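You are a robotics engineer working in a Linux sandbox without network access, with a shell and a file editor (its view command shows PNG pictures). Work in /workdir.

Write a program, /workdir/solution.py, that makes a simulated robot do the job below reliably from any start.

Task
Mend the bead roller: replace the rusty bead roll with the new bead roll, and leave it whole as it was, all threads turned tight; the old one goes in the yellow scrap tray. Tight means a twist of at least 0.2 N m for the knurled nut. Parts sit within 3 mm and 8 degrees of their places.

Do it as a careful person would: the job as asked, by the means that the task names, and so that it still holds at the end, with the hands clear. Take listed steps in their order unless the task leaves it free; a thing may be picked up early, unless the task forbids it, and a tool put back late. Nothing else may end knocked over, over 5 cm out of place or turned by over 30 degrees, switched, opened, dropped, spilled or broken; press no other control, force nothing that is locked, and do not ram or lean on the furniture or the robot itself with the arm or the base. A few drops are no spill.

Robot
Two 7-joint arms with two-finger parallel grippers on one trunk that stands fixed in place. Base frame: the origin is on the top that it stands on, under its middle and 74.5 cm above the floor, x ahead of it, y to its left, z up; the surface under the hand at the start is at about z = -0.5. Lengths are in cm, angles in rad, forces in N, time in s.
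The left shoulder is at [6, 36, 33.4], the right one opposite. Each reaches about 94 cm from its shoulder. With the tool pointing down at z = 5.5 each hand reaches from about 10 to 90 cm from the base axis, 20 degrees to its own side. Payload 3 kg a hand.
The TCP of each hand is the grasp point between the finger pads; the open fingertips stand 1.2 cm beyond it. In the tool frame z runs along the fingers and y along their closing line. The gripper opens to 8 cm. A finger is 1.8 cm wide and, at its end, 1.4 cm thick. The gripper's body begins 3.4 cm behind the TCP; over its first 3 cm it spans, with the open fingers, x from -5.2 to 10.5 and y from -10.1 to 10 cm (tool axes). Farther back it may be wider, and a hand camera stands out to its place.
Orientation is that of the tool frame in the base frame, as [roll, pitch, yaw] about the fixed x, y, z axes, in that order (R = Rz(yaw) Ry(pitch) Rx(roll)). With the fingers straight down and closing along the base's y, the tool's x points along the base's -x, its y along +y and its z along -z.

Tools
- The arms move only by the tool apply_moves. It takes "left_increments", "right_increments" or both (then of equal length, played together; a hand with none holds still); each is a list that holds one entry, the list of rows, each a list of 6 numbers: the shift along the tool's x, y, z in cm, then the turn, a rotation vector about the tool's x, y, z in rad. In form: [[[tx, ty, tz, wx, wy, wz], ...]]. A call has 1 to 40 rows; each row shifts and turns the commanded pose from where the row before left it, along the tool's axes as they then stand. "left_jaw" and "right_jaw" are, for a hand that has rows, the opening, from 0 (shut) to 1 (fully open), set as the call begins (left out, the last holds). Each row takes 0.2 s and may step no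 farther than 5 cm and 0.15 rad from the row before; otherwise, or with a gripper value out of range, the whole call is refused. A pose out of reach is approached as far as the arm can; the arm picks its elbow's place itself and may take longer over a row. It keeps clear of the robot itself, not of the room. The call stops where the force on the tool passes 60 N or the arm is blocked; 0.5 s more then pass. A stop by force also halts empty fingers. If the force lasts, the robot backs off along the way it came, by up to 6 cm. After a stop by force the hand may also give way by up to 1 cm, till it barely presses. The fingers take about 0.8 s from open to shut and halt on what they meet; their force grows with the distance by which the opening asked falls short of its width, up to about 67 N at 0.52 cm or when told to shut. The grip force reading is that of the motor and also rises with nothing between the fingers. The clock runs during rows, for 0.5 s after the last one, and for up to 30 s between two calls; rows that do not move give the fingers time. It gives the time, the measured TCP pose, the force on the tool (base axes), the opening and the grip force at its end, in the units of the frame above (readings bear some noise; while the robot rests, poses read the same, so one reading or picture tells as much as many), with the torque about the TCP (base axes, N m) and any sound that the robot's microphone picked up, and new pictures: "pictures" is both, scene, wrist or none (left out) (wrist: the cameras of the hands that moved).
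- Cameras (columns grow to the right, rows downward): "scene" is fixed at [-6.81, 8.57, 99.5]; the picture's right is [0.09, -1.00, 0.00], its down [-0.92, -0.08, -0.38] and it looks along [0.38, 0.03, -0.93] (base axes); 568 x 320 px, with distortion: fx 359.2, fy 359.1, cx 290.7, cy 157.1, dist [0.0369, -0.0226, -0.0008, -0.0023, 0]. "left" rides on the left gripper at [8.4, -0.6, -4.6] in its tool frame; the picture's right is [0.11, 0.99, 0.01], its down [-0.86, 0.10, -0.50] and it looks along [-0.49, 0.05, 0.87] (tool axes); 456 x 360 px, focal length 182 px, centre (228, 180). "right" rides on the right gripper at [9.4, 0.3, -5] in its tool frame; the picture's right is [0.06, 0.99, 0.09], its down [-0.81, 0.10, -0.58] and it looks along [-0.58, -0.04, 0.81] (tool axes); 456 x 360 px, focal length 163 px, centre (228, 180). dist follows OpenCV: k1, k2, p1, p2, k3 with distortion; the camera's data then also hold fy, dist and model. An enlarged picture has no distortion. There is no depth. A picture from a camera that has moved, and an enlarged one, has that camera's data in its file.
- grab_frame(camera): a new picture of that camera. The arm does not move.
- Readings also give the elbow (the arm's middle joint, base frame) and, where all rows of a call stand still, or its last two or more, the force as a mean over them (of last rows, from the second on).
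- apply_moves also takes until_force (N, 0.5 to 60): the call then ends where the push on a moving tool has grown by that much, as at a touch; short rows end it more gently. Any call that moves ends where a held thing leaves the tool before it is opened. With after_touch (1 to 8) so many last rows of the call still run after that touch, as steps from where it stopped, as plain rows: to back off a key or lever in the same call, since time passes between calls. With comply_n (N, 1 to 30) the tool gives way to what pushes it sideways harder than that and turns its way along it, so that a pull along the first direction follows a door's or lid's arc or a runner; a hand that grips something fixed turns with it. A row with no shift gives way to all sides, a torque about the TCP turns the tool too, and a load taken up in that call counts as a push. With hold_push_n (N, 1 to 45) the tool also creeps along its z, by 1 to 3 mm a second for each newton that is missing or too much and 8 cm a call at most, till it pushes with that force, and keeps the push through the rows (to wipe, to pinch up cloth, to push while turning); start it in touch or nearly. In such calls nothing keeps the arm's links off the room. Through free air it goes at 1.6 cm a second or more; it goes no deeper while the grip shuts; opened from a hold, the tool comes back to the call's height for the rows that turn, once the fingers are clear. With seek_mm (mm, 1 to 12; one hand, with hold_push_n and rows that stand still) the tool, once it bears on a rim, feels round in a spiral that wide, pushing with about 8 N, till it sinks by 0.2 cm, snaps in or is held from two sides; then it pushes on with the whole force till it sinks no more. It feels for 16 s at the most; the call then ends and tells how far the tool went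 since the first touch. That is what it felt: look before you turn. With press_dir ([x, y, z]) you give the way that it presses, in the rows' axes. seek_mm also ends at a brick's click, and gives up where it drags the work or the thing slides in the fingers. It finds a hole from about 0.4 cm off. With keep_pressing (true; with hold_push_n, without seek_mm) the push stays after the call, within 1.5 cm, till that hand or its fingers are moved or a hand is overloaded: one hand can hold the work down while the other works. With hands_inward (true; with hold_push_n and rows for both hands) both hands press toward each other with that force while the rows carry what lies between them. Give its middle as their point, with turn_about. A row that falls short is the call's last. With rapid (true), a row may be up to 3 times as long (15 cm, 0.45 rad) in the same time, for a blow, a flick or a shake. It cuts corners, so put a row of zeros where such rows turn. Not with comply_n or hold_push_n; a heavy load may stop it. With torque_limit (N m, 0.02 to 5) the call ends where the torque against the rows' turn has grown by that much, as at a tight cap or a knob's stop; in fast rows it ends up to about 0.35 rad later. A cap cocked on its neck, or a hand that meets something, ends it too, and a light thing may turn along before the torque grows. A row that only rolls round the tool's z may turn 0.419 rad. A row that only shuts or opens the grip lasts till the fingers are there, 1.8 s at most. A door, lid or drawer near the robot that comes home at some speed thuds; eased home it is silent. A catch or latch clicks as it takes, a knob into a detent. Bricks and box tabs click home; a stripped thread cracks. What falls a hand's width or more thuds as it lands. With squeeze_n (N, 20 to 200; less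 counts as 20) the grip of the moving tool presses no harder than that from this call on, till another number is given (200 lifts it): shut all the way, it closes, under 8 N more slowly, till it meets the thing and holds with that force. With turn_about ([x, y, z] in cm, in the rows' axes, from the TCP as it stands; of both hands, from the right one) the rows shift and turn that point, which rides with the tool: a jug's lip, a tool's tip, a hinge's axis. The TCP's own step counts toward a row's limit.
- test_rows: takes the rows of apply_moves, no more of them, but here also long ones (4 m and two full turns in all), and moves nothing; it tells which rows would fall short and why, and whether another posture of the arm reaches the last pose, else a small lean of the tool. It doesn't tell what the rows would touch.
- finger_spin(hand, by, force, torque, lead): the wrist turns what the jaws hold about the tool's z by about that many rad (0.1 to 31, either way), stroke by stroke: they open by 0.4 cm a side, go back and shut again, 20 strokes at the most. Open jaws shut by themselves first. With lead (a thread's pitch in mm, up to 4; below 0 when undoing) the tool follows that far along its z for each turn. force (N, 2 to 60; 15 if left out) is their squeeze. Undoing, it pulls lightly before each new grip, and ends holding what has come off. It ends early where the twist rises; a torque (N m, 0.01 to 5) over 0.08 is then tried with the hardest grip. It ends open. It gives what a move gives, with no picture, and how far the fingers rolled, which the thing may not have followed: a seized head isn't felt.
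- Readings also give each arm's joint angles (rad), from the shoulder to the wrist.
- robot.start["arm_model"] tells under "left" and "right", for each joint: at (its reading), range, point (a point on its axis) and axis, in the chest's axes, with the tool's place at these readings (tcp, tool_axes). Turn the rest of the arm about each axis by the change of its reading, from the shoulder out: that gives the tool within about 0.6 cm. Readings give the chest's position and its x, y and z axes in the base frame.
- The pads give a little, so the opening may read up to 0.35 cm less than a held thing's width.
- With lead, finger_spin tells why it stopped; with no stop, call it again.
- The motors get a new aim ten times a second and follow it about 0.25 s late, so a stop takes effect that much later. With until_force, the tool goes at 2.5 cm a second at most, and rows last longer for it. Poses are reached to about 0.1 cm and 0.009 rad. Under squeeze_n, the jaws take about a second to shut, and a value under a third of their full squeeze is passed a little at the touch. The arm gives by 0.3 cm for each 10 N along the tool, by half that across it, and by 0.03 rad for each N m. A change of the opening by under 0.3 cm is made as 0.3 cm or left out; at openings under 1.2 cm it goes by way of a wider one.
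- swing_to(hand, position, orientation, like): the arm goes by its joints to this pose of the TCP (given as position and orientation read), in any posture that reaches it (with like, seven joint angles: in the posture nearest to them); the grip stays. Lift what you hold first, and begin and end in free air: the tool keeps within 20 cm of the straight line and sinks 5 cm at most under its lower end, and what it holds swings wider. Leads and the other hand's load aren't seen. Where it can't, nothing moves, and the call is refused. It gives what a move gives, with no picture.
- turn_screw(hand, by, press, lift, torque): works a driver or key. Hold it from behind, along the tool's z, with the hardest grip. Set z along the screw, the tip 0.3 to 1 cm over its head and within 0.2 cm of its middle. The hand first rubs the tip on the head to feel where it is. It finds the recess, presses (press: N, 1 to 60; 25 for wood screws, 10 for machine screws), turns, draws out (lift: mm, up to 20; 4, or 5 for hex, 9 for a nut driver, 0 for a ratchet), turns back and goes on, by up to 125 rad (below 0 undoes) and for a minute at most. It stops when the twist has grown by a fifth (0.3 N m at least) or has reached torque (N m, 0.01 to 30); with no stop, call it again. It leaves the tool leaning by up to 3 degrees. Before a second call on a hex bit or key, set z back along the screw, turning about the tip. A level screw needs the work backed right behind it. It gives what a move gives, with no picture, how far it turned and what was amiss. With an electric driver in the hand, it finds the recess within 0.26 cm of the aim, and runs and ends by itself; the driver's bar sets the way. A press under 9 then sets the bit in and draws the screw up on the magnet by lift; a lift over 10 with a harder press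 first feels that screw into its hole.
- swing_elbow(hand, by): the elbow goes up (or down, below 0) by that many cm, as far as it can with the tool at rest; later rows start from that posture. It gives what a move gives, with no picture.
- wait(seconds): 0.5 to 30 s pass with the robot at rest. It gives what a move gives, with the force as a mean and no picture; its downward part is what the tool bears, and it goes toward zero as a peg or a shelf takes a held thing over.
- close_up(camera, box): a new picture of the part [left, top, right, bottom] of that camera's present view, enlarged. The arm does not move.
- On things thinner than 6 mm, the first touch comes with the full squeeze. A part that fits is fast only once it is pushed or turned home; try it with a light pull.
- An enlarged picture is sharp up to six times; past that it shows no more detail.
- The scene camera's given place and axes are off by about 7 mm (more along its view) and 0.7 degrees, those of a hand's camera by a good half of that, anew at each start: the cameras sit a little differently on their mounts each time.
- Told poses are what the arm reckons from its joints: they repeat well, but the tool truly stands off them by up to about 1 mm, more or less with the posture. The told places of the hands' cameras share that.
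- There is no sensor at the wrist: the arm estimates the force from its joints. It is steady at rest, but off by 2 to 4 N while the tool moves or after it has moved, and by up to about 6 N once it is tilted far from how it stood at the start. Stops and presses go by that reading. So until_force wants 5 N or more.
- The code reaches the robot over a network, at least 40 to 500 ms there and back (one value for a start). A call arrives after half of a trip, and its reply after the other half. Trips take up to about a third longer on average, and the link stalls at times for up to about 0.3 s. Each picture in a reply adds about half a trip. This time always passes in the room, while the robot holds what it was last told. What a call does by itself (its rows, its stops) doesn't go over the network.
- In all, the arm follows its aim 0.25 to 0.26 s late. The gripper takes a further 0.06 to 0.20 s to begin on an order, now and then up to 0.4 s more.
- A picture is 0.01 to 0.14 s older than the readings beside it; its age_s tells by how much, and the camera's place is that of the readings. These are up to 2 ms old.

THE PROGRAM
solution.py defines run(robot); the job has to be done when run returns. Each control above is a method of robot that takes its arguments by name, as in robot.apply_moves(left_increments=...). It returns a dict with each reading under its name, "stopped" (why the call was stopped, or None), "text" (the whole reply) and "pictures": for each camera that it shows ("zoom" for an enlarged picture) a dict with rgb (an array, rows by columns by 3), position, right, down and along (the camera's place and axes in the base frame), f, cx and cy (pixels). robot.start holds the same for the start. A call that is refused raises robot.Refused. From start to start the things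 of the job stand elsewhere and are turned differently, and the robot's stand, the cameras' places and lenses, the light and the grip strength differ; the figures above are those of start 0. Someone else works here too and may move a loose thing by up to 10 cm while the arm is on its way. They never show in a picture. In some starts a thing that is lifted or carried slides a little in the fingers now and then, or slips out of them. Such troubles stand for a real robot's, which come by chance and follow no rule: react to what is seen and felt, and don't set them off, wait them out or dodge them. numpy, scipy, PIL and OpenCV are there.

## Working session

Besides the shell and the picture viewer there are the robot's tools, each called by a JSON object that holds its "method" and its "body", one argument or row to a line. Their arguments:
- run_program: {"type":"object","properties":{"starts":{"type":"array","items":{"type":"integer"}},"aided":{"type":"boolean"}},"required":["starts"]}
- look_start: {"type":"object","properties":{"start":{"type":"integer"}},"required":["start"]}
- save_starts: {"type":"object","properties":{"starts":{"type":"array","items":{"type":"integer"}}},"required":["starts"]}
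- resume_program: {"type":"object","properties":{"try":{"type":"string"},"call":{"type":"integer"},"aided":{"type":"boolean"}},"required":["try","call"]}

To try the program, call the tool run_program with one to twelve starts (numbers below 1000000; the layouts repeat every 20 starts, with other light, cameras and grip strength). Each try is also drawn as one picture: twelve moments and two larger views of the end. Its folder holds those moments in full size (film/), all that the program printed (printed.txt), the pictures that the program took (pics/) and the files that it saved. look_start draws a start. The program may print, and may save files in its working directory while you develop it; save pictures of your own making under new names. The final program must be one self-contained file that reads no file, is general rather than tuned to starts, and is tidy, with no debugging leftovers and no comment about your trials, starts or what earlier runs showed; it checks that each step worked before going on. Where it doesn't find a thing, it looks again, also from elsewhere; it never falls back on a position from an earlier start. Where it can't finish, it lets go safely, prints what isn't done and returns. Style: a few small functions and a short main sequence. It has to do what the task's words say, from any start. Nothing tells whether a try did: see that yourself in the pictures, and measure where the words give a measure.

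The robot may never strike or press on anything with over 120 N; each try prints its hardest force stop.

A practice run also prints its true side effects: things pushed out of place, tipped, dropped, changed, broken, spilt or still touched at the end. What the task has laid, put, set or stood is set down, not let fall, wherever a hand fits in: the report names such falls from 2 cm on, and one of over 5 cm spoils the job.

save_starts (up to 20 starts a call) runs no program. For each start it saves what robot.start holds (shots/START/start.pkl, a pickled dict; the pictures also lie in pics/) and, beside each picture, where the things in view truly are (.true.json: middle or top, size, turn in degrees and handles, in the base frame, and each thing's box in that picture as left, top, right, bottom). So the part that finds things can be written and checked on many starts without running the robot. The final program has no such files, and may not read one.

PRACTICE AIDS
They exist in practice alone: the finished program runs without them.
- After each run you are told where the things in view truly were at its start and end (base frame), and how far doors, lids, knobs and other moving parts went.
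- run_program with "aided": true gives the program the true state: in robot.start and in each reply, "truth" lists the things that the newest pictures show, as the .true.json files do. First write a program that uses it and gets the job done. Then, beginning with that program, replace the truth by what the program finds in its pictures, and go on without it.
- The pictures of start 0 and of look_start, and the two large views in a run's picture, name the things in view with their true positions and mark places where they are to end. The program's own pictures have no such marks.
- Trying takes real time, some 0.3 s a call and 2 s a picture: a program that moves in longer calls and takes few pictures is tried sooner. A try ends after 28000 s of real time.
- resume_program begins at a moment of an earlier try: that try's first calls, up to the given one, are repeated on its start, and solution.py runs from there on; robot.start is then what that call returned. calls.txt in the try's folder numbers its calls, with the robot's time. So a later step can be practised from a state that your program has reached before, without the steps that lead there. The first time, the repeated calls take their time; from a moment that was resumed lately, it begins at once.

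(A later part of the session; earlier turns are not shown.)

View /tmp/ends_a.png

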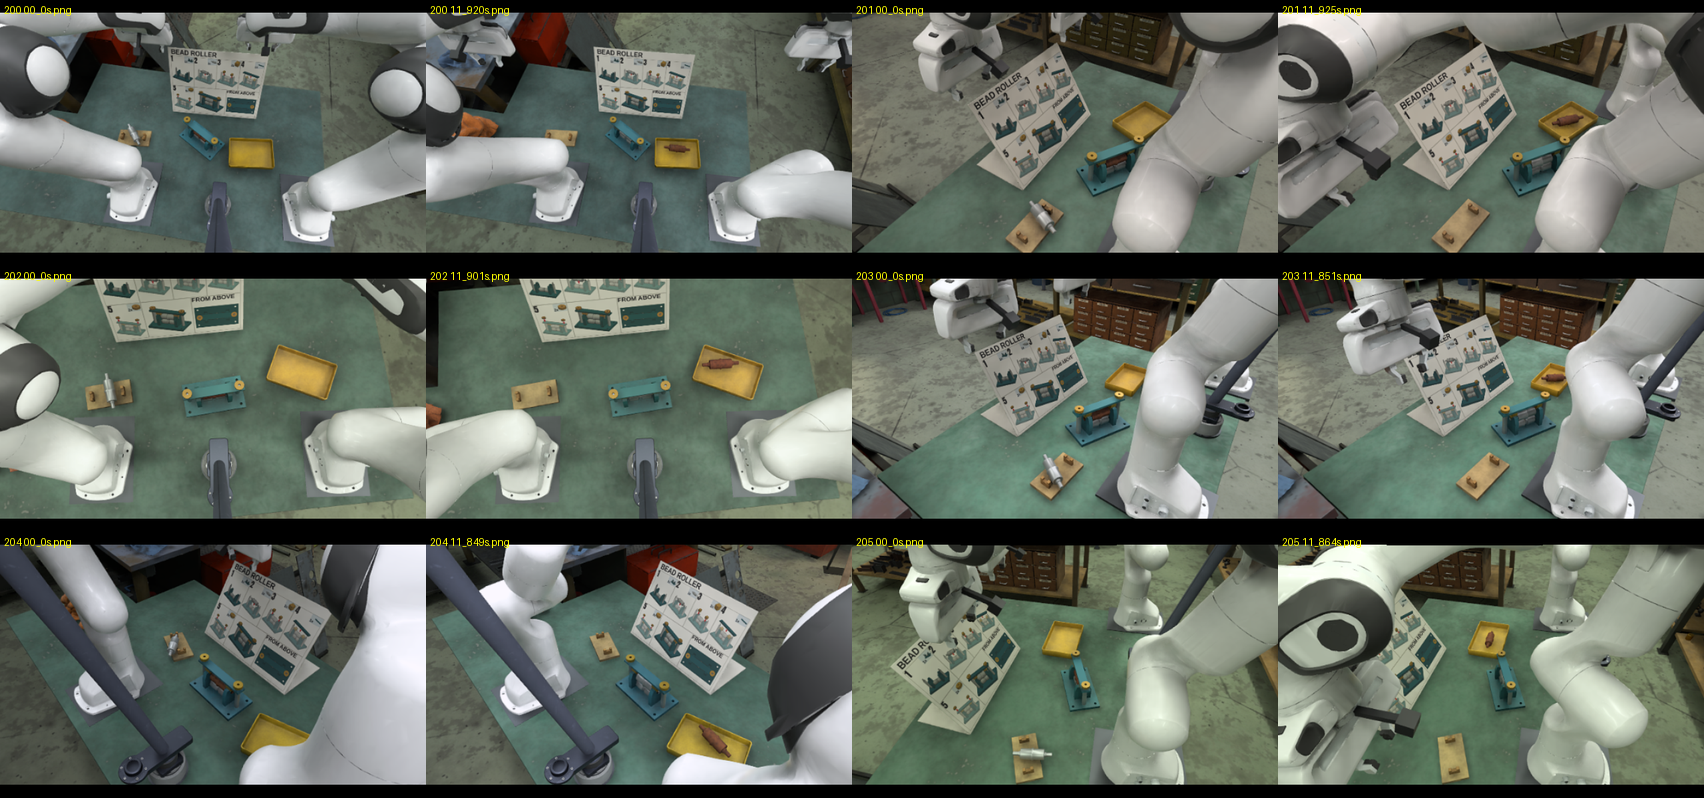

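View /tmp/ends_b.png

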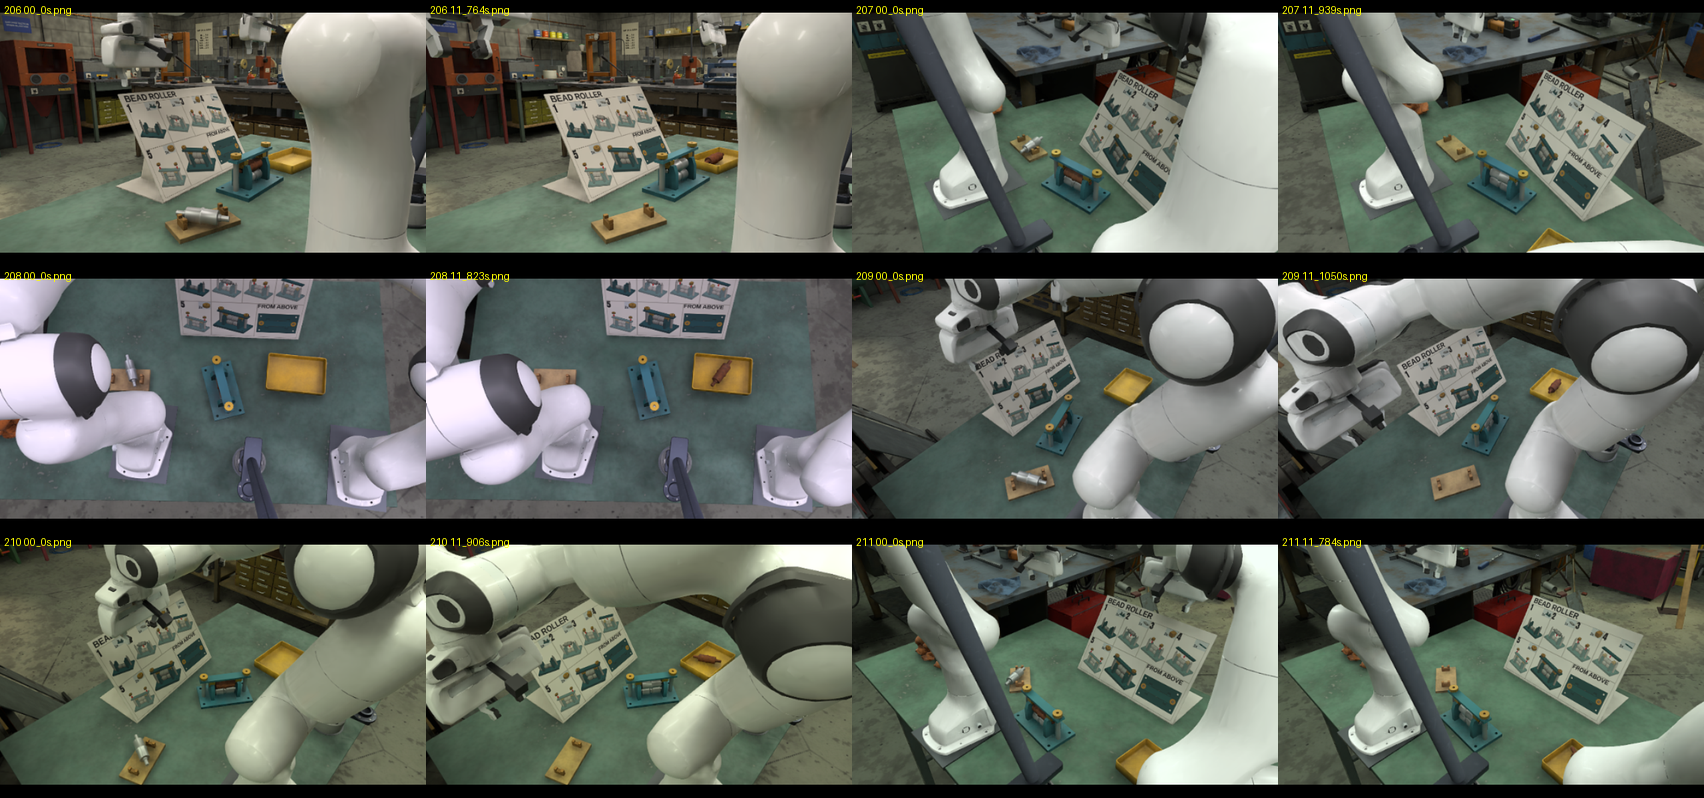

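```bash
cd /workdir && sed -n 1,520p solution.py
```

```text
"""Mend the bead roller: take it apart, scrap the rusty roll, fit the new one and put it together again.

Every thing has a shape of convex pieces. It is found by its colour and measured by laying the edges of that shape
on the pictures of the hand cameras. Lengths are in cm, angles in rad.
"""
import contextlib
import itertools
from functools import cached_property

import cv2
import numpy as np
from scipy.spatial import ConvexHull, cKDTree
from scipy.spatial.transform import Rotation


class Trouble(Exception):
    """A step has not worked."""


# ---------------------------------------------------------------- poses

def pose(at=(0, 0, 0), turn=(0, 0, 0)):
    """A 4x4 pose from a place and a rotation vector or matrix."""
    T = np.eye(4)
    T[:3, :3] = turn if np.ndim(turn) == 2 else cv2.Rodrigues(np.array(turn, float))[0]
    T[:3, 3] = at
    return T


def level(at, yaw):
    return pose(at, (0, 0, yaw))


def pointing(at, yaw, pitch=0.0):
    """A hand pose with the fingers down. The camera is on the side that yaw points to; pitch raises that side."""
    return level(at, yaw) @ pose(turn=(np.pi, 0, 0)) @ pose(turn=(0, pitch, 0))


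def raised(T, by):
    return pose((0, 0, by)) @ T


def drawn_back(hand, by):
    return hand @ pose((0, 0, -by))


def inv(T):
    return np.linalg.inv(T)


def apply(T, points):
    """The points as moved by a pose, or by each of many poses."""
    shift = T[:3, 3] if T.ndim == 2 else T[:, None, :3, 3]
    return np.asarray(points, float) @ np.swapaxes(T[..., :3, :3], -1, -2) + shift


def place(T):
    return T[..., :3, 3]


def heading(T):
    return np.arctan2(T[..., 1, 0], T[..., 0, 0])


def lean(hand):
    """The angle between the fingers and straight down."""
    return np.arccos(np.clip(-hand[..., 2, 2], -1, 1))


def tilt(T):
    """The angle between a thing's own z and straight up."""
    return np.pi - lean(T)


def turn_of(T):
    return Rotation.from_matrix(T[:3, :3]).as_rotvec()


def norm(v):
    return np.linalg.norm(v, axis=-1)


def unit(v):
    return v / (norm(v)[..., None] + 1e-12)


def wrap(angle):
    return (angle + np.pi) % (2 * np.pi) - np.pi


# ---------------------------------------------------------------- shapes

class Solid:
    """A convex piece of a thing: its faces, and its edges with the two faces that meet there."""

    def __init__(self, points):
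        self.points = np.array(points, float)
        hull = ConvexHull(self.points)
        faces = hull.equations
        self.faces = np.unique(faces.round(4), axis=0)
        i, k = np.nonzero(hull.neighbors > np.arange(len(faces))[:, None])
        j = hull.neighbors[i, k]
        bend = np.sum(faces[i, :3] * faces[j, :3], axis=1)
        i, j, k, bend = (a[bend < 0.99999] for a in (i, j, k, bend))
        self.starts = self.points[hull.simplices[i, k - 1]]
        self.spans = self.points[hull.simplices[i, k - 2]] - self.starts
        self.sides, self.sharp = np.stack([faces[i], faces[j]]), bend < 0.75

    def outline(self, eye, spacing):
        """Points and directions along the edges that show from the eye."""
        front = (self.sides @ np.append(eye, 1) > 0).sum(axis=0)
        shown = (front == 1) | ((front == 2) & self.sharp)
        starts, spans = self.starts[shown], self.spans[shown]
        ends = np.cumsum(np.append(0, norm(spans)))
        along = np.arange(spacing / 2, ends[-1], spacing)
        n = np.searchsorted(ends, along) - 1
        return starts[n] + unit(spans[n]) * (along - ends[n])[:, None], unit(spans[n])

    def hides(self, eye, points, margin=0.01):
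        height = self.faces[:, :3] @ eye + self.faces[:, 3] - margin
        rate = (points - eye) @ self.faces[:, :3].T + 1e-12
        t = -height / rate
        return np.where(rate < 0, t, 0).max(axis=1).clip(0) < np.where(rate > 0, t, 1).min(axis=1).clip(None, 1)

    def distance(self, points):
        return (points @ self.faces[:, :3].T + self.faces[:, 3]).max(axis=-1)

    def skin(self, spacing):
        """Points spread over the surface."""
        low, high = self.points.min(axis=0), self.points.max(axis=0)
        grid = box(*[np.linspace(a, b, int((b - a) / spacing) + 2) for a, b in zip(low, high)])
        heights = grid @ self.faces[:, :3].T + self.faces[:, 3]
        depth = heights.max(axis=1)
        return (grid - depth[:, None] * self.faces[heights.argmax(axis=1), :3])[abs(depth) < spacing / 2]


def box(x, y, z):
    """All points with these coordinates; a single number stands for minus and plus that much."""
    return np.array(list(itertools.product(*[(-a, a) if np.isscalar(a) else a for a in (x, y, z)])), float)


def prism(xs, section):
    return np.array([(x, y, z) for x in xs for y, z in section], float)


def upright(profile, x=0.0, y=0.0):
    """Points of a turned piece, from (height, radius) pairs."""
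    angles = np.linspace(0, 2 * np.pi, 36, endpoint=False)
    return np.array([(x + r * np.cos(a), y + r * np.sin(a), h) for h, r in profile for a in angles])


def lying(profile, z=0.0):
    return upright(profile, x=z)[:, ::-1]


def mirrored(pieces, axis=0):
    return pieces + [p * np.where(np.arange(3) == axis, -1, 1) for p in pieces]


def hole(z, radius, x=0.0, y=0.0):
    """A thin disc that stands for the rim of a hole."""
    return upright([(z - 0.1, radius), (z + 0.015, radius)], x, y)


# The proportions of the things. Their size is measured in the pictures. A first piece is what others may lie on.
CHEEK = prism((4.3, 5.7), [(0.64, 1.2), (3, 1.2), (3, 5.7), (2.2, 8), (0.79, 8), (0.64, 7.85)])
FRAME = [box(10, 5.5, (0, 1.2))] + mirrored(mirrored([CHEEK, hole(1.2, 0.45, 8.6, 4.1)], 1) + [
    box((4.3, 5.7), 0.64, (1.2, 5.7)), lying([(0.6, 1.6), (3.5, 1.6)], 3),
    upright([(1.2, 0.8), (9.4, 0.8)], 8), upright([(9.4, 0.39), (10.85, 0.39), (11, 0.28)], 8)])
ROLL = [lying([(-3.5, 1.6), (3.5, 1.6)]), lying([(-0.45, 1.6), (-0.12, 1.85), (0.12, 1.85), (0.45, 1.6)]),
        lying([(-4.2, 0.8), (4.2, 0.8)]), lying([(-6, 0.52), (-5.9, 0.6), (5.9, 0.6), (6, 0.52)])]
KEEPER = [box(1.055, 1.375, (1.06, 2.4)), box(0.7, 0.56, (0, 1.06))] + mirrored([box((0.78, 1.055), 1.08, (0.37, 1))])
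BAR = [box(9.6, 1.5, (0, 0.8))] + mirrored([hole(0.8, 0.45, 8)])
NUT = [upright([(0.4, 1.47), (1.4, 1.47)]), upright([(0, 0.8), (0.4, 0.8)]), hole(1.4, 0.4)]
REST = [box(7.5, 4, (0, 1.15))] + mirrored(
    [box((4.6, 5.6), 1.55, (1.15, 2.75))] + mirrored([box((4.6, 5.6), (0.72, 1.55), (2.75, 3.55))], 1))
TRAY = ([box(9.6, 6.5, (0, 0.4))] + mirrored([box((9.2, 9.6), 6.5, (0, 3))])
        + mirrored([box(9.6, (6.1, 6.5), (0, 3))], 1))
LEAFLET = [prism((-21, 21), [(0, 0), (19.3, 0), (12.35, 26.5)])]
TRUNK = [upright([(0, 5.8), (100, 5.8)])] + mirrored([upright([(0, 8.5), (45, 10)], 6, 36)], 1)
STUD_LENGTH, PITCH = 0.8, 0.125

# The hand in tool axes. A finger's y counts from the face of its pad.
PAD, TIP = 0.28, 1.2
FINGER = [Solid(p) for p in (
    box(0.868, (0, 0.935), (-0.52, 1.01)),
    prism((-0.84, 0.84), [(0.9, -0.52), (1.447, -0.52), (1.447, 0.9), (0.9, 1.01)]),
    np.vstack([box(0.84, (0.776, 1.569), [-0.52]), box(1.11, (1.934, 2.7), [-2.57])]))]
KNUCKLE = [Solid(box(1.15, (1.1, 2.75), (-3.6, -2)))]
PALM = [Solid(np.vstack([box(1.5, 10.1, [-3.4]), box(2.3, 10.3, (-5, -10))]))]
FITTINGS = [Solid(p) for p in (
    box((-5.2, -2.3), 1.4, (-8, -3.8)), np.vstack([box((8, 9.6), 1.5, [-3.8]), box((6.7, 10.9), 1.6, (-5, -7.5))]),
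    np.vstack([box([7], 0.7, (-5.5, -7)), box([2], 0.7, (-8, -9.5))]))]
WRIST = Solid(upright([(-10, 6), (-28, 6)]))
FINGER_SKIN = np.vstack([s.skin(0.5) for s in FINGER + KNUCKLE] + [box((-0.8, 0, 0.8), (0, 0.7, 1.4), [TIP])])
HAND_SKIN = np.vstack([s.skin(0.9) for s in PALM + FITTINGS] + [WRIST.skin(3)])


class Thing:
    """A thing with its shape, and its pose on whatever carries it: the frame, a hand or the table.

    tilts: the turns, from upright, in which it may come to lie.
    """
    grounds = {"mat"}

    def __init__(self, name, colour, pieces, tilts=()):
        self.name, self.colour = name, colour
        self.carrier = self.local = self.last_seen = None
        self.reshape(pieces)
        self.lies = [self.resting(pose(turn=turn)) for turn in ((0, 0, 0), *tilts)]

    def reshape(self, pieces):
        self.solids, self.points = [Solid(p) for p in pieces], np.vstack(pieces)
        self.corners = box(*zip(self.points.min(axis=0), self.points.max(axis=0)))
        self.bounds, self.middle = Solid(self.corners), self.corners.mean(axis=0)
        self.span = np.ptp(self.points, axis=0).max()
        self.small = self.span < 5
        self.skin = np.vstack([s.skin(self.span / 15) for s in self.solids])

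    def stretch(self, factors):
        self.reshape([s.points * factors for s in self.solids])

    def resting(self, T):
        """The pose that is turned like T, with the thing's middle over the origin and its lowest point at zero."""
        return pose(-np.append(apply(T, self.middle)[:2], apply(T, self.points)[:, 2].min())) @ T

    @property
    def lost(self):
        return self.local is None or isinstance(self.carrier, Thing) and self.carrier.lost

    @property
    def pose(self):
        return self.carrier.pose @ self.local if self.carrier else self.local

    def put(self, T, carrier=None):
        self.carrier, self.local = carrier, inv(carrier.pose) @ T if carrier else T

    def lose(self):
        if not self.lost:
            self.last_seen = self.pose
        self.put(None)

    def marks(self):
        """Points that should show the thing's colour, and points round it that should show the ground."""
        x, y, z = self.corners[0] - np.array([1, 1, 0]) * (0.8 + self.span / 30)
        along = np.linspace(-1, 1, 10)
        return (self.skin[np.arange(80) * 7919 % len(self.skin)] * (0.9, 0.9, 1),
                np.vstack([box(x * along, y, [z]), box(x, y * along, [z])]))

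    def gaps(self, points):
        """How far each of the points of the base frame is from the thing."""
        if self.lost:
            return np.full(np.shape(points)[:-1], np.inf)
        points = apply(inv(self.pose), points)
        gaps = self.bounds.distance(points)
        near = gaps < 3
        gaps[near] = np.min([solid.distance(points[near]) for solid in self.solids], axis=0)
        return gaps


class Leaflet(Thing):
    def marks(self):
        """It hides the ground behind it, so it is told by its front edge alone."""
        along = np.linspace(-20, 20, 20)
        return box(along, (1.2, 2), [1]), np.vstack([box(along, [-2], [0]), box((-25, -23, 23, 25), (0, 1, 2), [0])])

    def resting(self, T):
        return T


class Part(Thing):
    """A thing that has a seat on the frame.

    depth: how far it slides down into the seat. width: what the jaws span. grips: hand poses in its own axes.
    turns: the turns that leave it looking the same.
    """
    grounds = {"mat", "wood", "brass", "teal"}

    def __init__(self, name, colour, pieces, seat, depth, width, grips, tilts, turns=(pose(),)):
        super().__init__(name, colour, pieces, tilts)
        self.seat, self.depth, self.width, self.grips, self.turns = pose(seat), depth, width, grips, turns
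        self.squeeze, self.misses = 30 if self.small else 45, 0


def make_parts(size):
    """The nuts, the bar, the keepers and the rolls of a roller of this size."""
    def sized(pieces, seat, depth, width):
        return [p * size for p in pieces], np.multiply(seat, size), depth * size, width * size

    def from_above(tip_height):
        return [pointing((0, 0, tip_height + TIP), yaw) for yaw in (0, np.pi)]

    spins = [level((0, 0, 0), yaw) for yaw in np.arange(12) * np.pi / 6]
    rolls = [spin @ pose(turn=(a, 0, 0)) for spin in spins[::6] for a in np.arange(40) * np.pi / 20]
    on_barrel = [pointing((x * size, 0, 0), 0, pitch) @ pose((0, 0, -PAD))
                 for x in (1.65, -1.65, 2.5, -2.5) for pitch in (0, 0.15, 0.3, 0.45, 0.6)]
    leaning = [(0, pitch, 0) for pitch in (0.15, 0.35, 0.6)]
    toppled = [(0, n * np.pi / 4, 0) for n in (1, 2, 3, 4)]
    on_a_side = [(roll, 0, 0) for roll in (np.pi / 2, 1.17, 0.6, 2.3)]
    nuts = [Part("knurled nut", "brass", *sized(NUT, (x, 0, 10.2), STUD_LENGTH, 2.9), from_above(0.35)[:1], toppled,
                 spins) for x in (8, -8)]
    bar = Part("bridge bar", "teal", *sized(BAR, (0, 0, 9.4), 1.6, 3), from_above(0.2), leaning + on_a_side[:1])
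    keepers = [Part("keeper", "brass", *sized(KEEPER, (x, 0, 7), 1, 2.8), from_above(size + 0.35), toppled + on_a_side)
               for x in (5, -5)]
    old, new = (Part(name, colour, *sized(ROLL, (0, 0, 6.3), 2.5, 3.2), on_barrel, leaning, rolls)
                for name, colour in (("rusty roll", "rust"), ("new roll", "grey")))
    return nuts, bar, keepers, old, new


# ---------------------------------------------------------------- pictures

# Logarithms of red and of blue over green, less those of the mat as the same camera shows it.
COLOURS = {"mat": (0, 0), "grey": (0.15, 0.06), "teal": (-0.12, 0.12), "brass": (0.36, -0.45), "wood": (0.32, -0.13),
           "rust": (0.6, -0.2)}
LABELS, UNSEEN = [*COLOURS, "unseen"], len(COLOURS)
AHEAD, ASIDE = np.arange(4, 74), np.arange(-56, 66)
TABLE = box(AHEAD, ASIDE, [0])


def sample(image, pixels):
    return cv2.remap(image, pixels.astype(np.float32), None, cv2.INTER_LINEAR, borderMode=cv2.BORDER_REPLICATE)


def hidden(points, things, margin):
    """Which of the points lie behind one of the things; all in the camera's axes."""
    behind = np.zeros(len(points), bool)
    for solids, T in things:
        for solid in solids:
            behind |= solid.hides(place(inv(T)), apply(inv(T), points), margin)
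    return behind


def jaws(opening):
    return [level((0, 0, 0), yaw) @ pose((0, opening / 2, 0)) for yaw in (0, np.pi)]


class View:
    """A picture from a hand's camera. Its colours are read from itself, its edges from its zoom."""

    def __init__(self, picture, arm):
        self.rgb, self.arm, self.opening = np.asarray(picture["rgb"]), arm, arm.opening
        axes = np.column_stack([picture[k] for k in ("right", "down", "along")])
        self.told = pose(picture["position"], Rotation.from_matrix(axes).as_matrix())
        arm.told_mounts.append(inv(arm.pose) @ self.told)
        self.f, self.centre = picture["f"], np.array([picture["cx"], picture["cy"]]) - 0.5
        self.size = np.array(self.rgb.shape[1::-1])
        self.tone = np.sqrt(cv2.GaussianBlur(self.rgb.astype(np.float32), (0, 0), 0.7) + 4)
        self.zoom = self

    @property
    def hand(self):
        return self.told @ inv(np.mean(self.arm.told_mounts, axis=0))

    @property
    def from_base(self):
        return inv(self.hand @ self.arm.mount)

    def pixels(self, points):
        """Where points that are given in the camera's axes lie in the picture."""
        return self.centre + self.f * points[..., :2] / points[..., 2:].clip(1e-3)

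    def holds(self, pixels):
        return np.all((pixels > 3) & (pixels < self.size - 4), axis=-1)

    def own_hand(self, mount):
        """The fingers, and the rest of the hand, in the camera's axes."""
        fingers = [inv(mount) @ jaw for jaw in jaws(self.opening)]
        return [(FINGER, T) for T in fingers], [(KNUCKLE, T) for T in fingers] + [(PALM, inv(mount))]

    def pick(self, image, points, outside):
        """What an image of this view's size has at these points of the base frame."""
        pixels = self.pixels(apply(self.from_base, points))
        column, row = np.moveaxis(pixels.round().clip(0, self.size - 1).astype(int), -1, 0)
        values = image[row, column]
        values[~self.holds(pixels)] = outside
        return values

    def without(self, labels, things):
        """The labels, blanked out over the things, which are given in the camera's axes."""
        labels = labels.copy()
        for solids, T in things:
            for solid in solids:
                points = apply(T, np.vstack([solid.starts + t * solid.spans for t in np.linspace(0, 1, 12)]))
                if (points[:, 2] > 0.5).any():
                    rim = cv2.convexHull(self.pixels(points[points[:, 2] > 0.5]).astype(np.int32))
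                    cv2.polylines(cv2.fillConvexPoly(labels, rim, UNSEEN), [rim], True, UNSEEN, 5)
        return labels

    @cached_property
    def labels(self):
        """For each pixel the number of the nearest of the COLOURS. The hand and what it holds are left out."""
        logs = np.log(cv2.medianBlur(self.rgb, 3) + 8.0)
        hues = logs[..., ::2] - logs[..., 1:2]
        below = self.pick(hues, TABLE[norm(TABLE - place(self.told)) < 1.6 * self.told[2, 3]][::3], np.inf)
        below = below[np.isfinite(below[:, 0])]
        if len(below) > 300:
            self.arm.mat_hues.append(below[cKDTree(below).query_ball_point(below, 0.05, return_length=True).argmax()])
        mat = np.median(self.arm.mat_hues, axis=0)
        labels = norm(hues[:, :, None] - mat - list(COLOURS.values())).argmin(axis=2).astype(np.uint8)
        load = [(self.arm.load.solids, inv(self.arm.mount) @ self.arm.load.local)] if self.arm.load else []
        return self.without(labels, itertools.chain(load, *self.own_hand(self.arm.mount)))

    def shows(self, colours, points, labels=None):
        """Which of the points of the base frame have one of these colours, and which have any."""
        found = self.pick(self.labels if labels is None else labels, points, UNSEEN)
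        return np.isin(LABELS, list(colours))[found], found != UNSEEN


def colour_scores(labels, thing, poses):
    """For each pose, how well the thing would cover a patch of its colour that ends at its foot, in these views."""
    inner, around = (apply(poses, points) for points in thing.marks())
    coloured, in_view = np.sum([view.shows([thing.colour], inner, labels[view]) for view in labels], axis=(0, 3))
    grounds = thing.grounds - {thing.colour}
    ground, shown = np.any([view.shows(grounds, around, labels[view]) for view in labels], axis=0)
    return coloured / np.maximum(in_view + 10, 60) * np.where(shown, ground, 0.7).mean(axis=1) ** 2


def colour_votes(view, colour, points, things):
    """For each of the points in plain view, whether it has the colour. Points and things are in the camera's axes."""
    coloured, in_view = view.shows([colour], apply(inv(view.from_base), points[~hidden(points, things, 0)]))
    return coloured[in_view]


def edge_scores(view, things, moves, width):
    """For each move in the base frame, how well the edges of things[0] would then lie on contrast in the picture."""
    points, normals = edge_points(view, things, 0)
    if not len(points):
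        return np.zeros(len(moves))
    seen = apply(things[0][1], points)
    across = normals * np.maximum(1, width * view.f / seen[:, 2:])
    pixels = view.pixels(apply(view.from_base @ moves @ inv(view.from_base), seen))
    contrast = norm(sample(view.tone, pixels + across) - sample(view.tone, pixels - across))
    return np.sum(np.minimum(contrast, 2) * view.holds(pixels), axis=1)


def edge_points(view, things, which, step=5):
    """The visible edge points of things[which] in its own axes, and their normals in the picture.

    things: (solids, pose in the camera's axes) for everything that may be in the way.
    """
    solids, T = things[which]
    eye = place(inv(T))
    found = [s.outline(eye, step * norm(eye - s.points.mean(axis=0)) / view.f) for s in solids]
    points, ways = (np.concatenate(a) for a in zip(*found))
    owner = np.repeat(np.arange(len(solids)), [len(p) for p, _ in found])
    seen = apply(T, points)
    keep = view.holds(view.pixels(seen))
    for n, solid in enumerate(solids):
        test = keep & (owner != n)
        keep[test] = ~solid.hides(eye, points[test])
    keep[keep] = ~hidden(seen[keep], things[:which] + things[which + 1:], -0.03)
    way = unit(view.pixels(apply(T, points[keep] + 0.01 * ways[keep])) - view.pixels(seen[keep]))
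    return points[keep], way[:, ::-1] * [1, -1]


def nearest_edges(view, pixels, normals, reach):
    """For each pixel, how far along its normal the picture has an edge, and how much to trust it."""
    steps = np.arange(-np.ceil(reach) - 1.5, np.ceil(reach) + 2, 0.5)
    line = pixels[:, None] + steps[:, None] * normals[:, None]
    side = normals[:, None, ::-1] * [1, -1]
    tone = np.mean([sample(view.tone, line + a * side) for a in (-2, -1, 0, 1, 2)], axis=0)
    slope = norm(tone[:, 2:] - tone[:, :-2])
    before, here, after = slope[:, :-2], slope[:, 1:-1], slope[:, 2:]
    merit = np.sqrt(here) * ((here >= before) & (here > after)) * np.exp(-(steps[2:-2] / reach) ** 2)
    best = np.arange(len(pixels)), merit.argmax(axis=1)
    fine = (before[best] - after[best]) / np.minimum(before[best] - 2 * here[best] + after[best], -1e-6)
    return steps[2:-2][best[1]] + fine.clip(-1, 1) / 4, (merit[best] > 0) * np.clip(here[best] / 0.25 - 0.4, 0, 1)


def edge_votes(view, things, which):
    """For each point on a thing's edges, how far the picture bears it out, from zero to one."""
    points, normals = edge_points(view, things, which)
    if not len(points):
        return []
    seen = apply(things[which][1], points)
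    slack = max(1.0, 0.05 * view.f / np.median(seen[:, 2]))
    gaps, trust = nearest_edges(view, view.pixels(seen), normals, 3 * slack)
    return (abs(gaps) < slack) * np.minimum(2 * trust, 1)


def share(votes, if_none):
    votes = np.concatenate(votes)
    return (votes.sum() + 3 * if_none) / (len(votes) + 3)


def match(views, scene, leeway, reaches):
    """The changes to a scene that lay its edges on those in the pictures.

    scene(changes, view) gives the things to fit and the things that only hide them, in the camera's axes.
    leeway tells how large each change is likely to be; reaches are the search widths of the rounds.
    """
    basis = np.diag(leeway)[np.flatnonzero(leeway)]
    x = np.zeros(len(basis))
    for reach in reaches:
        found = []
        for view in views:
            fitted, hiding = scene(x @ basis, view)
            nudged = [scene(x @ basis + 1e-3 * change, view)[0] for change in basis]
            for n, (_, T) in enumerate(fitted):
                points, normals = edge_points(view, fitted + hiding, n)
                if len(points):
                    width = max(1.5, reach * view.f / np.median(apply(T, points)[:, 2]))
                    pixels = view.pixels(apply(T, points))
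                    moved = np.array([view.pixels(apply(other[n][1], points)) - pixels for other in nudged])
                    found.append((np.sum(moved * normals, axis=2).T * 1e3, np.full(len(points), width / 3),
                                  *nearest_edges(view, pixels, normals, width)))
        if not found:
            break
        slopes, spread, gaps, trust = (np.concatenate(a) for a in zip(*found))
        step = np.zeros(len(x))
        for _ in range(8):
            weighed = slopes.T * trust / (spread ** 2 + (gaps - slopes @ step) ** 2) / 4
            step = np.linalg.solve(weighed @ slopes + np.eye(len(x)), weighed @ gaps - x)
        x += step
    return x @ basis


# ---------------------------------------------------------------- arms

STILL = [0.0] * 6
```

```bash
cd /workdir && sed -n 521,960p solution.py
```

```text
# Places from which a hand overlooks the table. At the first it is out of the other arm's way.
LOOKOUTS = {"right": [(42, -48, 38), (36, 2, 33), (42, -32, 33)], "left": [(38, 56, 35), (38, 28, 33)]}


class Arm:
    def __init__(self, robot, name):
        self.robot, self.name, self.load = robot, name, None
        self.side = 1 if name == "left" else -1
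        self.shoulder = np.add(robot.start["arm_model"][name]["point"][0], robot.start["chest position"])
        self.lookouts = [pointing(at, np.pi, 0.3) for at in LOOKOUTS[name]]
        self.note(robot.start)
        self.told_mounts, self.mat_hues, self.finger_views, self.beyond_reach = [], [], [], []
        self.lens = View(robot.start["pictures"][name], self)
        self.mount = self.told_mounts[0]

    def note(self, reply):
        turn = Rotation.from_euler("xyz", reply[f"{self.name}_orientation"])
        self.pose = pose(reply[f"{self.name}_position"], turn.as_matrix())
        self.opening, self.joints = reply[f"{self.name}_gripper_width"], reply[f"{self.name}_joint angles"]
        self.torque, self.stopped = reply[f"{self.name}_moment"][2], reply.get("stopped") or ""
        self.wound_up = abs(self.joints[2]) > 1.5 or reply[f"{self.name}_elbow"][2] < 46

    def wrist(self, hand):
        """Where the wrist is, from the shoulder, at this pose of the hand."""
        return place(drawn_back(hand, 21)) - self.shoulder

    def forearm(self, hands):
        """Two points on the forearm for each of these poses of the hand."""
        return self.shoulder + self.wrist(hands)[:, None] * [(0.85, 0.85, 1), (0.7, 0.7, 1)] + [(0, 0, 0), (0, 0, 6)]

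    def bearing(self, hand):
        return np.arctan2(self.wrist(hand)[..., 1], self.wrist(hand)[..., 0])

    def twist(self, hand):
        """How far the last joint stands from the middle of its range at this pose of the hand."""
        return wrap(heading(hand) - self.bearing(hand) - np.pi + self.side * np.pi / 4)

    def strain(self, hand):
        """Zero where the arm has room to spare at this pose of the hand, and about one at the end of its range."""
        wrist, slant = self.wrist(hand), hand[..., :2, 2]
        outward = np.sum(slant * unit(wrist[..., :2]), axis=-1)
        excess = [(33 - norm(wrist[..., :2])) / 3, (norm(wrist) - 72) / 6, (-self.side * wrist[..., 1] - 66) / 4,
                  (abs(self.twist(hand)) + lean(hand) - 2.1) / 0.6,
                  (outward + norm(slant) ** 2 - outward ** 2 - 0.1) / 0.3]
        for foot, room in ((self.shoulder * (1, -1, 1), 28), (np.zeros(3), 17)):
            excess += [(room - norm((place(drawn_back(hand, by)) - foot)[..., :2])) / 4 for by in (5, 21)]
        for missed in self.beyond_reach:
            fingers = norm(place(hand - missed)) + 2 * norm(np.cross(hand[..., :3, 1], missed[:3, 1]))
            excess += [2 - norm(wrist - self.wrist(missed)) / 2, 2 - fingers]
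        return np.max(excess, axis=0).clip(0)

    def upright_at(self, spots, twist=0.0):
        """Hand poses at the spots, with the fingers straight down and the last joint at that twist."""
        return np.array([pointing(at, twist - self.twist(pointing(at, 0))) for at in spots])

    def path(self, start, goal, stride=4.0, bow=0.0):
        """Hand poses from start to goal, turning the way that the wrist has room for. bow bends the line aside."""
        a, b = place(start), place(goal)
        swing = self.twist(goal) - self.twist(start) + self.bearing(goal) - self.bearing(start)
        tip = turn_of(inv(level(a, swing) @ start) @ goal)
        aside = bow * unit(np.cross(b - a, (0, 0, 1)))
        n = int(np.ceil(max(np.hypot(norm(b - a), np.pi * bow) / stride, (abs(swing) + norm(tip)) / 0.145) - 1e-3))
        return [pose(a + t * (b - a) + np.sin(np.pi * t) * aside,
                     (level(a, t * swing) @ start @ pose(turn=t * tip))[:3, :3]) for t in np.arange(1, n + 1) / n]

    def play(self, rows, opening=None, **options):
        """Runs the rows, and tells whether they ran to their end."""
        if opening is not None:
            options[f"{self.name}_jaw"] = float(min(opening / 8, 1))
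        for n in range(0, max(len(rows), 1), 40):
            self.note(self.robot.apply_moves(**{f"{self.name}_increments": [rows[n:n + 40] or [STILL]]}, **options))
            if self.stopped:
                break
        if self.load and (self.opening < 0.4 or "left the tool" in self.stopped):
            part = self.unload()
            part.lose()
            raise Trouble(f"the {part.name} slipped out of the fingers")
        return not self.stopped

    def unload(self, carrier=None):
        part, self.load = self.load, None
        part.put(part.pose, carrier)
        return part

    def follow(self, poses, **options):
        poses = poses and self.path(self.pose, poses[0])[:-1] + poses
        steps = [inv(a) @ b for a, b in zip([self.pose] + poses, poses)]
        return self.play([np.append(place(step), turn_of(step)).round(5).tolist() for step in steps], **options)

    def move(self, goal, stride=4.0, **options):
        return self.follow(self.path(self.pose, goal, stride), **options)

    def rise_to(self, height):
        if self.pose[2, 3] < height - 0.5:
            self.move(raised(self.pose, height - self.pose[2, 3]))

    def unwind(self):
        """Swings the shoulder and the elbow back to their plain posture, high over the table."""
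        self.rise_to(34)
        plain = [float(self.bearing(self.pose)), 0, 0, self.joints[3], 0, 1, self.joints[6]]
        if self.pose[2, 3] > 20:
            with contextlib.suppress(self.robot.Refused):
                self.note(self.robot.swing_to(
                    hand=self.name, position=[*self.pose[:2, 3].tolist(), 34], like=plain,
                    orientation=Rotation.from_matrix(self.pose[:3, :3]).as_euler("xyz").tolist()))

    def look(self, points=None):
        """A picture, enlarged to these points if any are given."""
        if points is None:
            view = View(self.robot.grab_frame(camera=self.name)["pictures"][self.name], self)
        else:
            size = self.lens.size
            pixels = self.lens.pixels(apply(inv(self.pose @ self.mount), points)).clip(0, size)
            low, high = pixels.min(axis=0), pixels.max(axis=0)
            half = size / 2 * np.clip(max((high - low + 30) / size), 0.25, 1)
            middle = np.clip((low + high) / 2, half, size - half)
            part = [int(v) for v in (*(middle - half), *(middle + half))]
            view = View(self.robot.close_up(camera=self.name, box=part)["pictures"]["zoom"], self)
        self.pose = view.hand
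        return view


# ---------------------------------------------------------------- what is where

# How far a thing is likely to be off: shift (3), turn (3), size, and length against width.
UNSIZED = (0.6, 0.6, 0.3, 0, 0, 0.08, 0.05, 0.03)
SHIFTED = (0.6, 0.6, 0.05, 0, 0, 0.08, 0, 0)
TUMBLED = (0.6, 0.6, 0.4, 0.12, 0.12, 0.12, 0, 0)
STANDING = (0.2, 0.2, 0.03, 0, 0, 0.03, 0, 0)
LOOSE = (0.3, 0.3, 0.06, 0.005, 0.03, 0.05, 0, 0)
SEATED = (0.03, 0.03, 0.15, 0.005, 0.005, 0.03, 0, 0)
HELD = (0.15, 0.015, 0.15, 0.005, 0.05, 0.005, 0, 0)
WIDE, NEAR = (1, 0.8, 0.6, 0.45, 0.3, 0.2, 0.12, 0.08), (0.4, 0.3, 0.2, 0.12, 0.08)
BORNE_OUT, WELL_BORNE_OUT = 0.75, 1.36


def stretching(change):
    return 1 + change[6] + change[7] * np.array([1, -1, 0])


def spread(spots, yaws, T):
    """The pose T, turned by each of the yaws and shifted to each of the spots."""
    poses = np.tile([level((0, 0, 0), yaw) @ T for yaw in yaws], (len(spots), 1, 1))
    poses[:, :3, 3] += np.repeat(spots, len(yaws), axis=0)
    return poses


class Scene:
    """What is known about the arms and the things on the table."""

    def __init__(self, robot):
        self.arms = [Arm(robot, "right"), Arm(robot, "left")]
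        self.at_work = self.arms[0]
        self.frame = Thing("bead roller", "teal", FRAME + [BAR[0] + (0, 0, 9.4)])
        self.tray = Thing("scrap tray", "brass", TRAY)
        self.rest = Thing("roll rest", "wood", REST)
        self.leaflet = Leaflet("leaflet", "grey", LEAFLET)
        self.stands = [self.frame, self.tray, self.rest]
        self.things = self.stands + [self.leaflet, Thing("trunk", "grey", TRUNK)]
        self.things[-1].put(pose())
        self.height, self.home = 0.0, None
        self.bare = np.zeros(len(TABLE), bool)

    def known(self, but=()):
        return [thing for thing in self.things if not thing.lost and thing not in but]

    def in_the_way(self, view, but=()):
        others = [(thing.solids, self.seen_pose(view, thing)) for thing in self.known(but)]
        return others + [*itertools.chain(*view.own_hand(view.arm.mount))]

    @staticmethod
    def seen_pose(view, thing):
        return inv(view.arm.mount) @ thing.local if thing.carrier is view.arm else view.from_base @ thing.pose

    def floor(self, points):
        """The points, set down on the table or on a plate that stands there."""
        points = points * (1, 1, 0) + (0, 0, self.height)
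        for thing in set(self.stands) & set(self.known()):
            plate = thing.solids[0]
            over = plate.distance(apply(inv(thing.pose), points) * (1, 1, 0)) < 0.01
            points[over, 2] = apply(thing.pose, plate.points)[:, 2].max()
        return points

    def clearance(self, points, but=()):
        return min(points[:, 2].min() - self.height, *(thing.gaps(points).min() for thing in self.known(but)))

    def seat(self, part):
        return self.frame.pose @ part.seat

    def over_seat(self, part):
        """How high the part stands over its seat, if it is in line with it."""
        off = inv(self.seat(part)) @ part.pose
        turned = min(norm(turn_of(off @ turn @ flip)) for turn in part.turns for flip in jaws(0))
        return off[2, 3] if norm(off[:2, 3]) < 0.3 and turned < (0.3 if part.small else 0.1) else np.inf

    def note_mat(self, view):
        """Marks where the view shows the bare mat."""
        points = TABLE + (0, 0, self.height)
        bare, in_view = view.shows(["mat"], points)
        seen = apply(view.from_base, points)
        in_view &= (bare | ~hidden(seen, self.in_the_way(view), 0.7)) & (norm(seen) < 2 * view.told[2, 3])
        self.bare[in_view] = bare[in_view]
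        taken = np.pad(cv2.medianBlur(np.uint8(self.bare).reshape(len(AHEAD), -1), 5)[1:-1, 1:-1], 1).ravel() == 0
        self.room = cKDTree(TABLE[taken]).query(TABLE)[0]
        self.table = Solid((TABLE[self.room > 2.5, None] + box(2.5, 2.5, 99)).reshape(-1, 3))

    def spots_for(self, thing):
        """Where the thing may have come to lie: anywhere on the table, and a part also up on the frame."""
        spots = self.floor(TABLE[(TABLE % (1 + (thing.span > 14)) == 0).all(axis=1)])
        if not isinstance(thing, Part):
            return spots
        on_frame = spots[self.frame.gaps(spots) < 0.1]
        return np.vstack([spots] + [on_frame + (0, 0, z) for z in range(1, 11)])

    def specks_in_tray(self, views):
        """The spots over the tray's floor that show dark lines, the only sign of a part of the tray's own colour."""
        x, y, _ = self.tray.corners[-1] - 1
        spots, count = apply(self.tray.pose, box(np.arange(-x, x, 0.2), np.arange(-y, y, 0.2), [1.4])), 0
        for view in views:
            others = [(thing.solids[thing is self.tray:], self.seen_pose(view, thing)) for thing in self.known()]
            lines = cv2.morphologyEx(view.tone[..., 1], cv2.MORPH_BLACKHAT, np.ones((5, 5))) > 0.5
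            count += view.shows([self.tray.colour], spots, view.without(view.labels * lines, others))[0]
        return np.repeat(spots, count, axis=0)

    def guesses(self, views, thing):
        """The few poses that best explain those patches of the thing's colour that no known thing explains."""
        if thing.small and not self.tray.lost:
            specks = self.specks_in_tray(views)
            cluster = max((specks[norm(specks - speck) < 1.8] for speck in specks), key=len, default=())
            if len(cluster) > 60:
                yield pose(self.floor(cluster).mean(axis=0))
        alike = [other for other in self.known([thing]) if other.colour == thing.colour]
        labels = {view: view.without(view.labels, [(other.solids, self.seen_pose(view, other)) for other in alike])
                  for view in views}
        spots, reach = self.spots_for(thing), thing.span / 6
        spots = spots[np.any([view.shows([thing.colour], spots + shift, labels[view])[0] for view in views
                              for shift in box((-reach, 0, reach), (-reach, 0, reach), [1])], axis=0)]
        yaws = np.arange(0, 2 * np.pi, 1.2 if thing.small else min(np.pi / 10, 5 / thing.span))
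        poses = np.vstack([spread(spots, yaws, lie) for lie in thing.lies[:1 if thing.small else 4]])
        poses = poses[self.table.distance(apply(poses, [thing.middle])[:, 0]) < -thing.span / 10]
        merit = np.concatenate([colour_scores(labels, thing, batch) for batch in np.array_split(poses, 8)])
        merit *= 1 - 0.2 * tilt(poses)
        for _ in range(4):
            if merit.max(initial=0) > 0.2:
                best = poses[merit.argmax()]
                merit[norm(place(poses) - place(best)) < 2.5] = 0
                yield best

    def snap(self, views, things, pivot, steps, yaws):
        """Slides and turns the first thing, which carries the others, to where their edges lie on the most contrast."""
        moves, merit = spread(pivot + box(steps, steps, [0]), yaws, pose(-pivot)), 0
        for view, thing in itertools.product(views, things):
            seen = [(thing.solids, view.from_base @ thing.pose), *self.in_the_way(view, [thing])]
            merit += edge_scores(view.zoom, seen, moves, (steps[1] - steps[0]) * 0.7)
        things[0].put(moves[merit.argmax()] @ things[0].pose)

    def measure(self, views, thing, leeway, reaches=NEAR):
        """Fits the thing to the views, if their edges and colours bear it out. Gives how well they do, or zero."""
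        centre = level(apply(thing.pose, thing.middle * (0, 0, thing.small)), heading(thing.pose))
        pivot = thing.local if isinstance(thing.carrier, Arm) else inv(centre) @ thing.pose
        zooms = [view.zoom for view in views]
        around = {view: self.in_the_way(view, [thing]) for view in views + zooms}
        axes = {view: self.seen_pose(view, thing) @ inv(pivot) for view in around}

        def seen(change, view):
            return axes[view] @ pose(change[:3], change[3:6]) @ pivot @ np.diag([*stretching(change), 1])

        change = match(zooms, lambda by, view: ([(thing.solids, seen(by, view))], around[view]), leeway, reaches)
        edges = [edge_votes(view, [(thing.solids, seen(change, view)), *around[view]], 0) for view in zooms]
        colours = [colour_votes(view, thing.colour, apply(seen(change, view), thing.marks()[0]), around[view])
                   for view in views]
        merit = share(edges, 0.35) + 0.45 * share(colours, 1)
        if merit < BORNE_OUT:
            return 0
        thing.local = thing.local @ inv(pivot) @ pose(change[:3], change[3:6]) @ pivot
        if change[6]:
            thing.stretch(stretching(change))
        return merit

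    def recognise(self, views, thing, guesses, leeway, least=BORNE_OUT):
        """Puts the thing where it best fits the views, starting from the guesses. Tells whether it fits anywhere."""
        if thing.small:
            spots = [place(guess) for guess in guesses]
            guesses = [T for lie in thing.lies for T in spread(spots, np.arange(10) * np.pi / 5, lie)]
        shape = [solid.points for solid in thing.solids]
        steps = np.linspace(-1, 1, 7 if thing.small else 13) * (0.8 + thing.span / 12)
        yaws = np.linspace(-0.3, 0.3, 5 if thing.small else 15)
        found = [(least, None, shape)]
        for guess in guesses:
            thing.put(guess)
            self.snap(views, [thing], apply(guess, thing.middle * (0, 0, 1)), steps, yaws)
            merit = self.measure(views, thing, leeway, WIDE)
            if isinstance(thing, Part):
                body = apply(thing.pose, np.vstack([thing.points, (thing.skin + thing.middle) / 2]))
                merit += min(0, self.clearance(body, [thing, self.leaflet]) + 0.15)
            found.append((merit, thing.pose, [solid.points for solid in thing.solids]))
            if leeway[6]:
                thing.reshape(shape)
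        _, best, shape = max(found, key=lambda option: option[0])
        thing.put(best)
        thing.reshape(shape)
        return not thing.lost


def calibrate_on_fingers(arm):
    """Finds how the camera truly sits on the hand, from where it sees the fingers."""
    views = arm.finger_views = arm.finger_views[-2:]

    def improved(mount, leeway, reaches):
        change = match(views, lambda change, view: view.own_hand(mount @ pose(change[:3], change[3:])), leeway, reaches)
        return mount @ pose(change[:3], change[3:])

    def merit(mount):
        return share([edge_votes(view, sum(view.own_hand(mount), []), n) for view in views for n in (0, 1)], 0)

    steps = np.linspace(-1.2, 1.2, 7)
    tries = []
    for shift in sorted(box(steps, steps, 1.5 * steps), key=lambda shift: norm(shift * (1, 1, 0.7))):
        mount = improved(arm.mount @ pose(shift), [0.5] * 3 + [0] * 3, (0.3, 0.25, 0.2, 0.1))
        if merit(mount) > 0.3:
            tries.append(improved(mount, [0.5] * 3 + [0.004] * 3, (0.15, 0.1, 0.06, 0.04)))
            if merit(tries[-1]) > 0.7:
                break
    if max(map(merit, tries), default=0) < 0.5:
        raise Trouble(f"the {arm.name} camera does not show its fingers clearly")
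    arm.mount = max(tries, key=merit)


def calibrate_on_frame(frame, arm, views):
    """Measures the size and height of the roller together with the camera's seat, from views all round it."""
    def changed(change):
        return arm.mount @ pose(change[:3], change[3:6]), frame.pose @ level(change[6:9], change[9])

    def model(change, view):
        mount, T = changed(change)
        fingers, hand = view.own_hand(mount)
        if view in arm.finger_views:
            return fingers, hand
        sag = pose(change[11:].reshape(-1, 3)[views.index(view)])
        return [(frame.solids, inv(sag @ view.hand @ mount) @ T @ np.diag([1 + change[10]] * 3 + [1]))], fingers + hand

    leeway = [0.1] * 3 + [0.004] * 3 + [0.5, 0.5, 0.5, 0.03, 0.02] + [0.02] * 3 * len(views)
    change = match(arm.finger_views + views, model, leeway, NEAR + (0.05,))
    arm.mount, frame.local = changed(change)
    frame.stretch(1 + change[10])


# ---------------------------------------------------------------- getting about and looking

RISES = (0, 2.5, 5, 8, 12, 17, 23, 30)
SEARCH = ((30, 5), (38, -22), (38, 36), (18, 12), (58, -25), (58, 48))
# How a part may slide and pivot between the fingers, and moves that leave a long part looking much the same.
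SLIPS = [pose((0, 0, slide), (0, side * pivot, 0))
         for pivot in (0.07, 0.15, 0.25, 0.4, 0.55) for side in (-1, 1) for slide in (0, 0.4)]
LENGTHWISE = [pose((side * far, 0, 0)) for far in range(1, 10) for side in (-1, 1)]
ASKEW = [level(shift, yaw) for shift in box((0, -1, 1), (0, -1, 1), [0]) for yaw in (-0.2, 0.2, -0.4, 0.4)]


def cheapest(prices, surcharge):
    """The least sum of price and surcharge, and its index. Only surcharges that may matter are worked out."""
    best = np.inf, 0
    for n in np.argsort(prices)[:600]:
        if prices[n] < best[0]:
            best = min(best, (prices[n] + surcharge(n), n))
    return best


def hand_points(opening, load=None):
    """Points on the hand and on what it holds, in tool axes."""
    held = [apply(load.local, load.skin)] if load else []
    return np.vstack([HAND_SKIN] + [apply(jaw, FINGER_SKIN) for jaw in jaws(opening)] + held)


def crowding(scene, points, margin, but=None):
    """Zero where the points keep the margin from the table and from all things but one, and one where they touch."""
    return max(0, 1 - scene.clearance(points.reshape(-1, 3), [but]) / margin) ** 2


def clear_way(scene, arm, goal, points):
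    """Hand poses along the lowest way to the goal on which these points of the hand keep clear of things."""
    def way(rise, descent, bow):
        up = raised(arm.pose, rise)
        return np.array([up, *arm.path(up, raised(goal, descent), bow=bow)])

    def risk(hands):
        return 30 * arm.strain(hands).max() ** 2 + 200 * crowding(scene, apply(hands, points), 3, arm.load)

    shapes = box(RISES, RISES, (0, 6, -6, 12, -12))
    up, *across = hands = way(*shapes[cheapest(abs(shapes).sum(axis=1), lambda n: risk(way(*shapes[n])))[1]])
    return arm.path(arm.pose, up) + across + arm.path(hands[-1], goal)


def travel(scene, arm, goal, **options):
    """Takes the hand to the goal, with the other arm out of the way and, unless it carries a part, in plain posture."""
    if scene.at_work is not arm:
        travel(scene, scene.at_work, scene.at_work.lookouts[0])
        scene.at_work = arm
    points = hand_points(max(arm.opening, options.get("opening", 0)), arm.load)[::2]
    if crowding(scene, apply(goal, points), 0.5, arm.load):
        options["until_force"] = 15
    if arm.follow(clear_way(scene, arm, goal, points), **options) and arm.wound_up and not arm.load:
        arm.unwind()
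        arm.follow(clear_way(scene, arm, goal, points), **options)
    if arm.stopped or norm(arm.wrist(arm.pose) - arm.wrist(goal)) > 1.5:
        arm.beyond_reach += [goal, arm.pose]
        arm.move(pose(6 * unit(place(arm.lookouts[0] - arm.pose))) @ arm.pose, stride=1, until_force=9)
        arm.unwind()
        raise Trouble(f"the {arm.name} arm has not got all the way")


def look_round(scene, over, points=None):
    """Views from all round, with the hand as near to that place as it can be, and zooms on the points."""
    arm, views, shifts = scene.arms[int(over[1] > 28)], [], np.arange(-12, 13, 4)
    spots = over + box(shifts, shifts, RISES)
    for twist, back in ((0, 8), (-2, 0), (0, 0), (2, 0)):
        hands = arm.upright_at(spots, twist) @ pose((-back, 0, 0))
        prices = norm(spots - over) + 20 * arm.strain(hands) ** 2
        _, best = cheapest(prices, lambda n: 200 * crowding(scene, apply(hands[n], hand_points(5)), 4))
        travel(scene, arm, hands[best], opening=5)
        views.append(arm.look())
        if points is not None:
            views[-1].zoom = arm.look(points)
    return views


def inspect(scene, thing, guess):
    """Looks closely at where the thing is guessed to be, and tells whether it is there."""
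    middle, reach = apply(guess, thing.middle), thing.span / 2 + 1.5
    top = apply(guess, thing.corners)[:, 2].max()
    views = look_round(scene, np.append(middle[:2], top + (8 if thing.small else 14)), middle + box(reach, reach, 2.5))
    guesses = [T for T in scene.guesses(views, thing) if norm(place(T) - place(guess)) < reach + 2]
    sized = thing is scene.frame and scene.home is not None
    leeway = TUMBLED if isinstance(thing, Part) else SHIFTED if sized else UNSIZED
    return scene.recognise(views, thing, guesses[:1 if thing.small else 4] or [guess], leeway, 0.9)


def find(scene, thing):
    """Looks for the thing from above where the hand is, then from elsewhere."""
    scene.at_work.rise_to(24)
    thing.lose()
```

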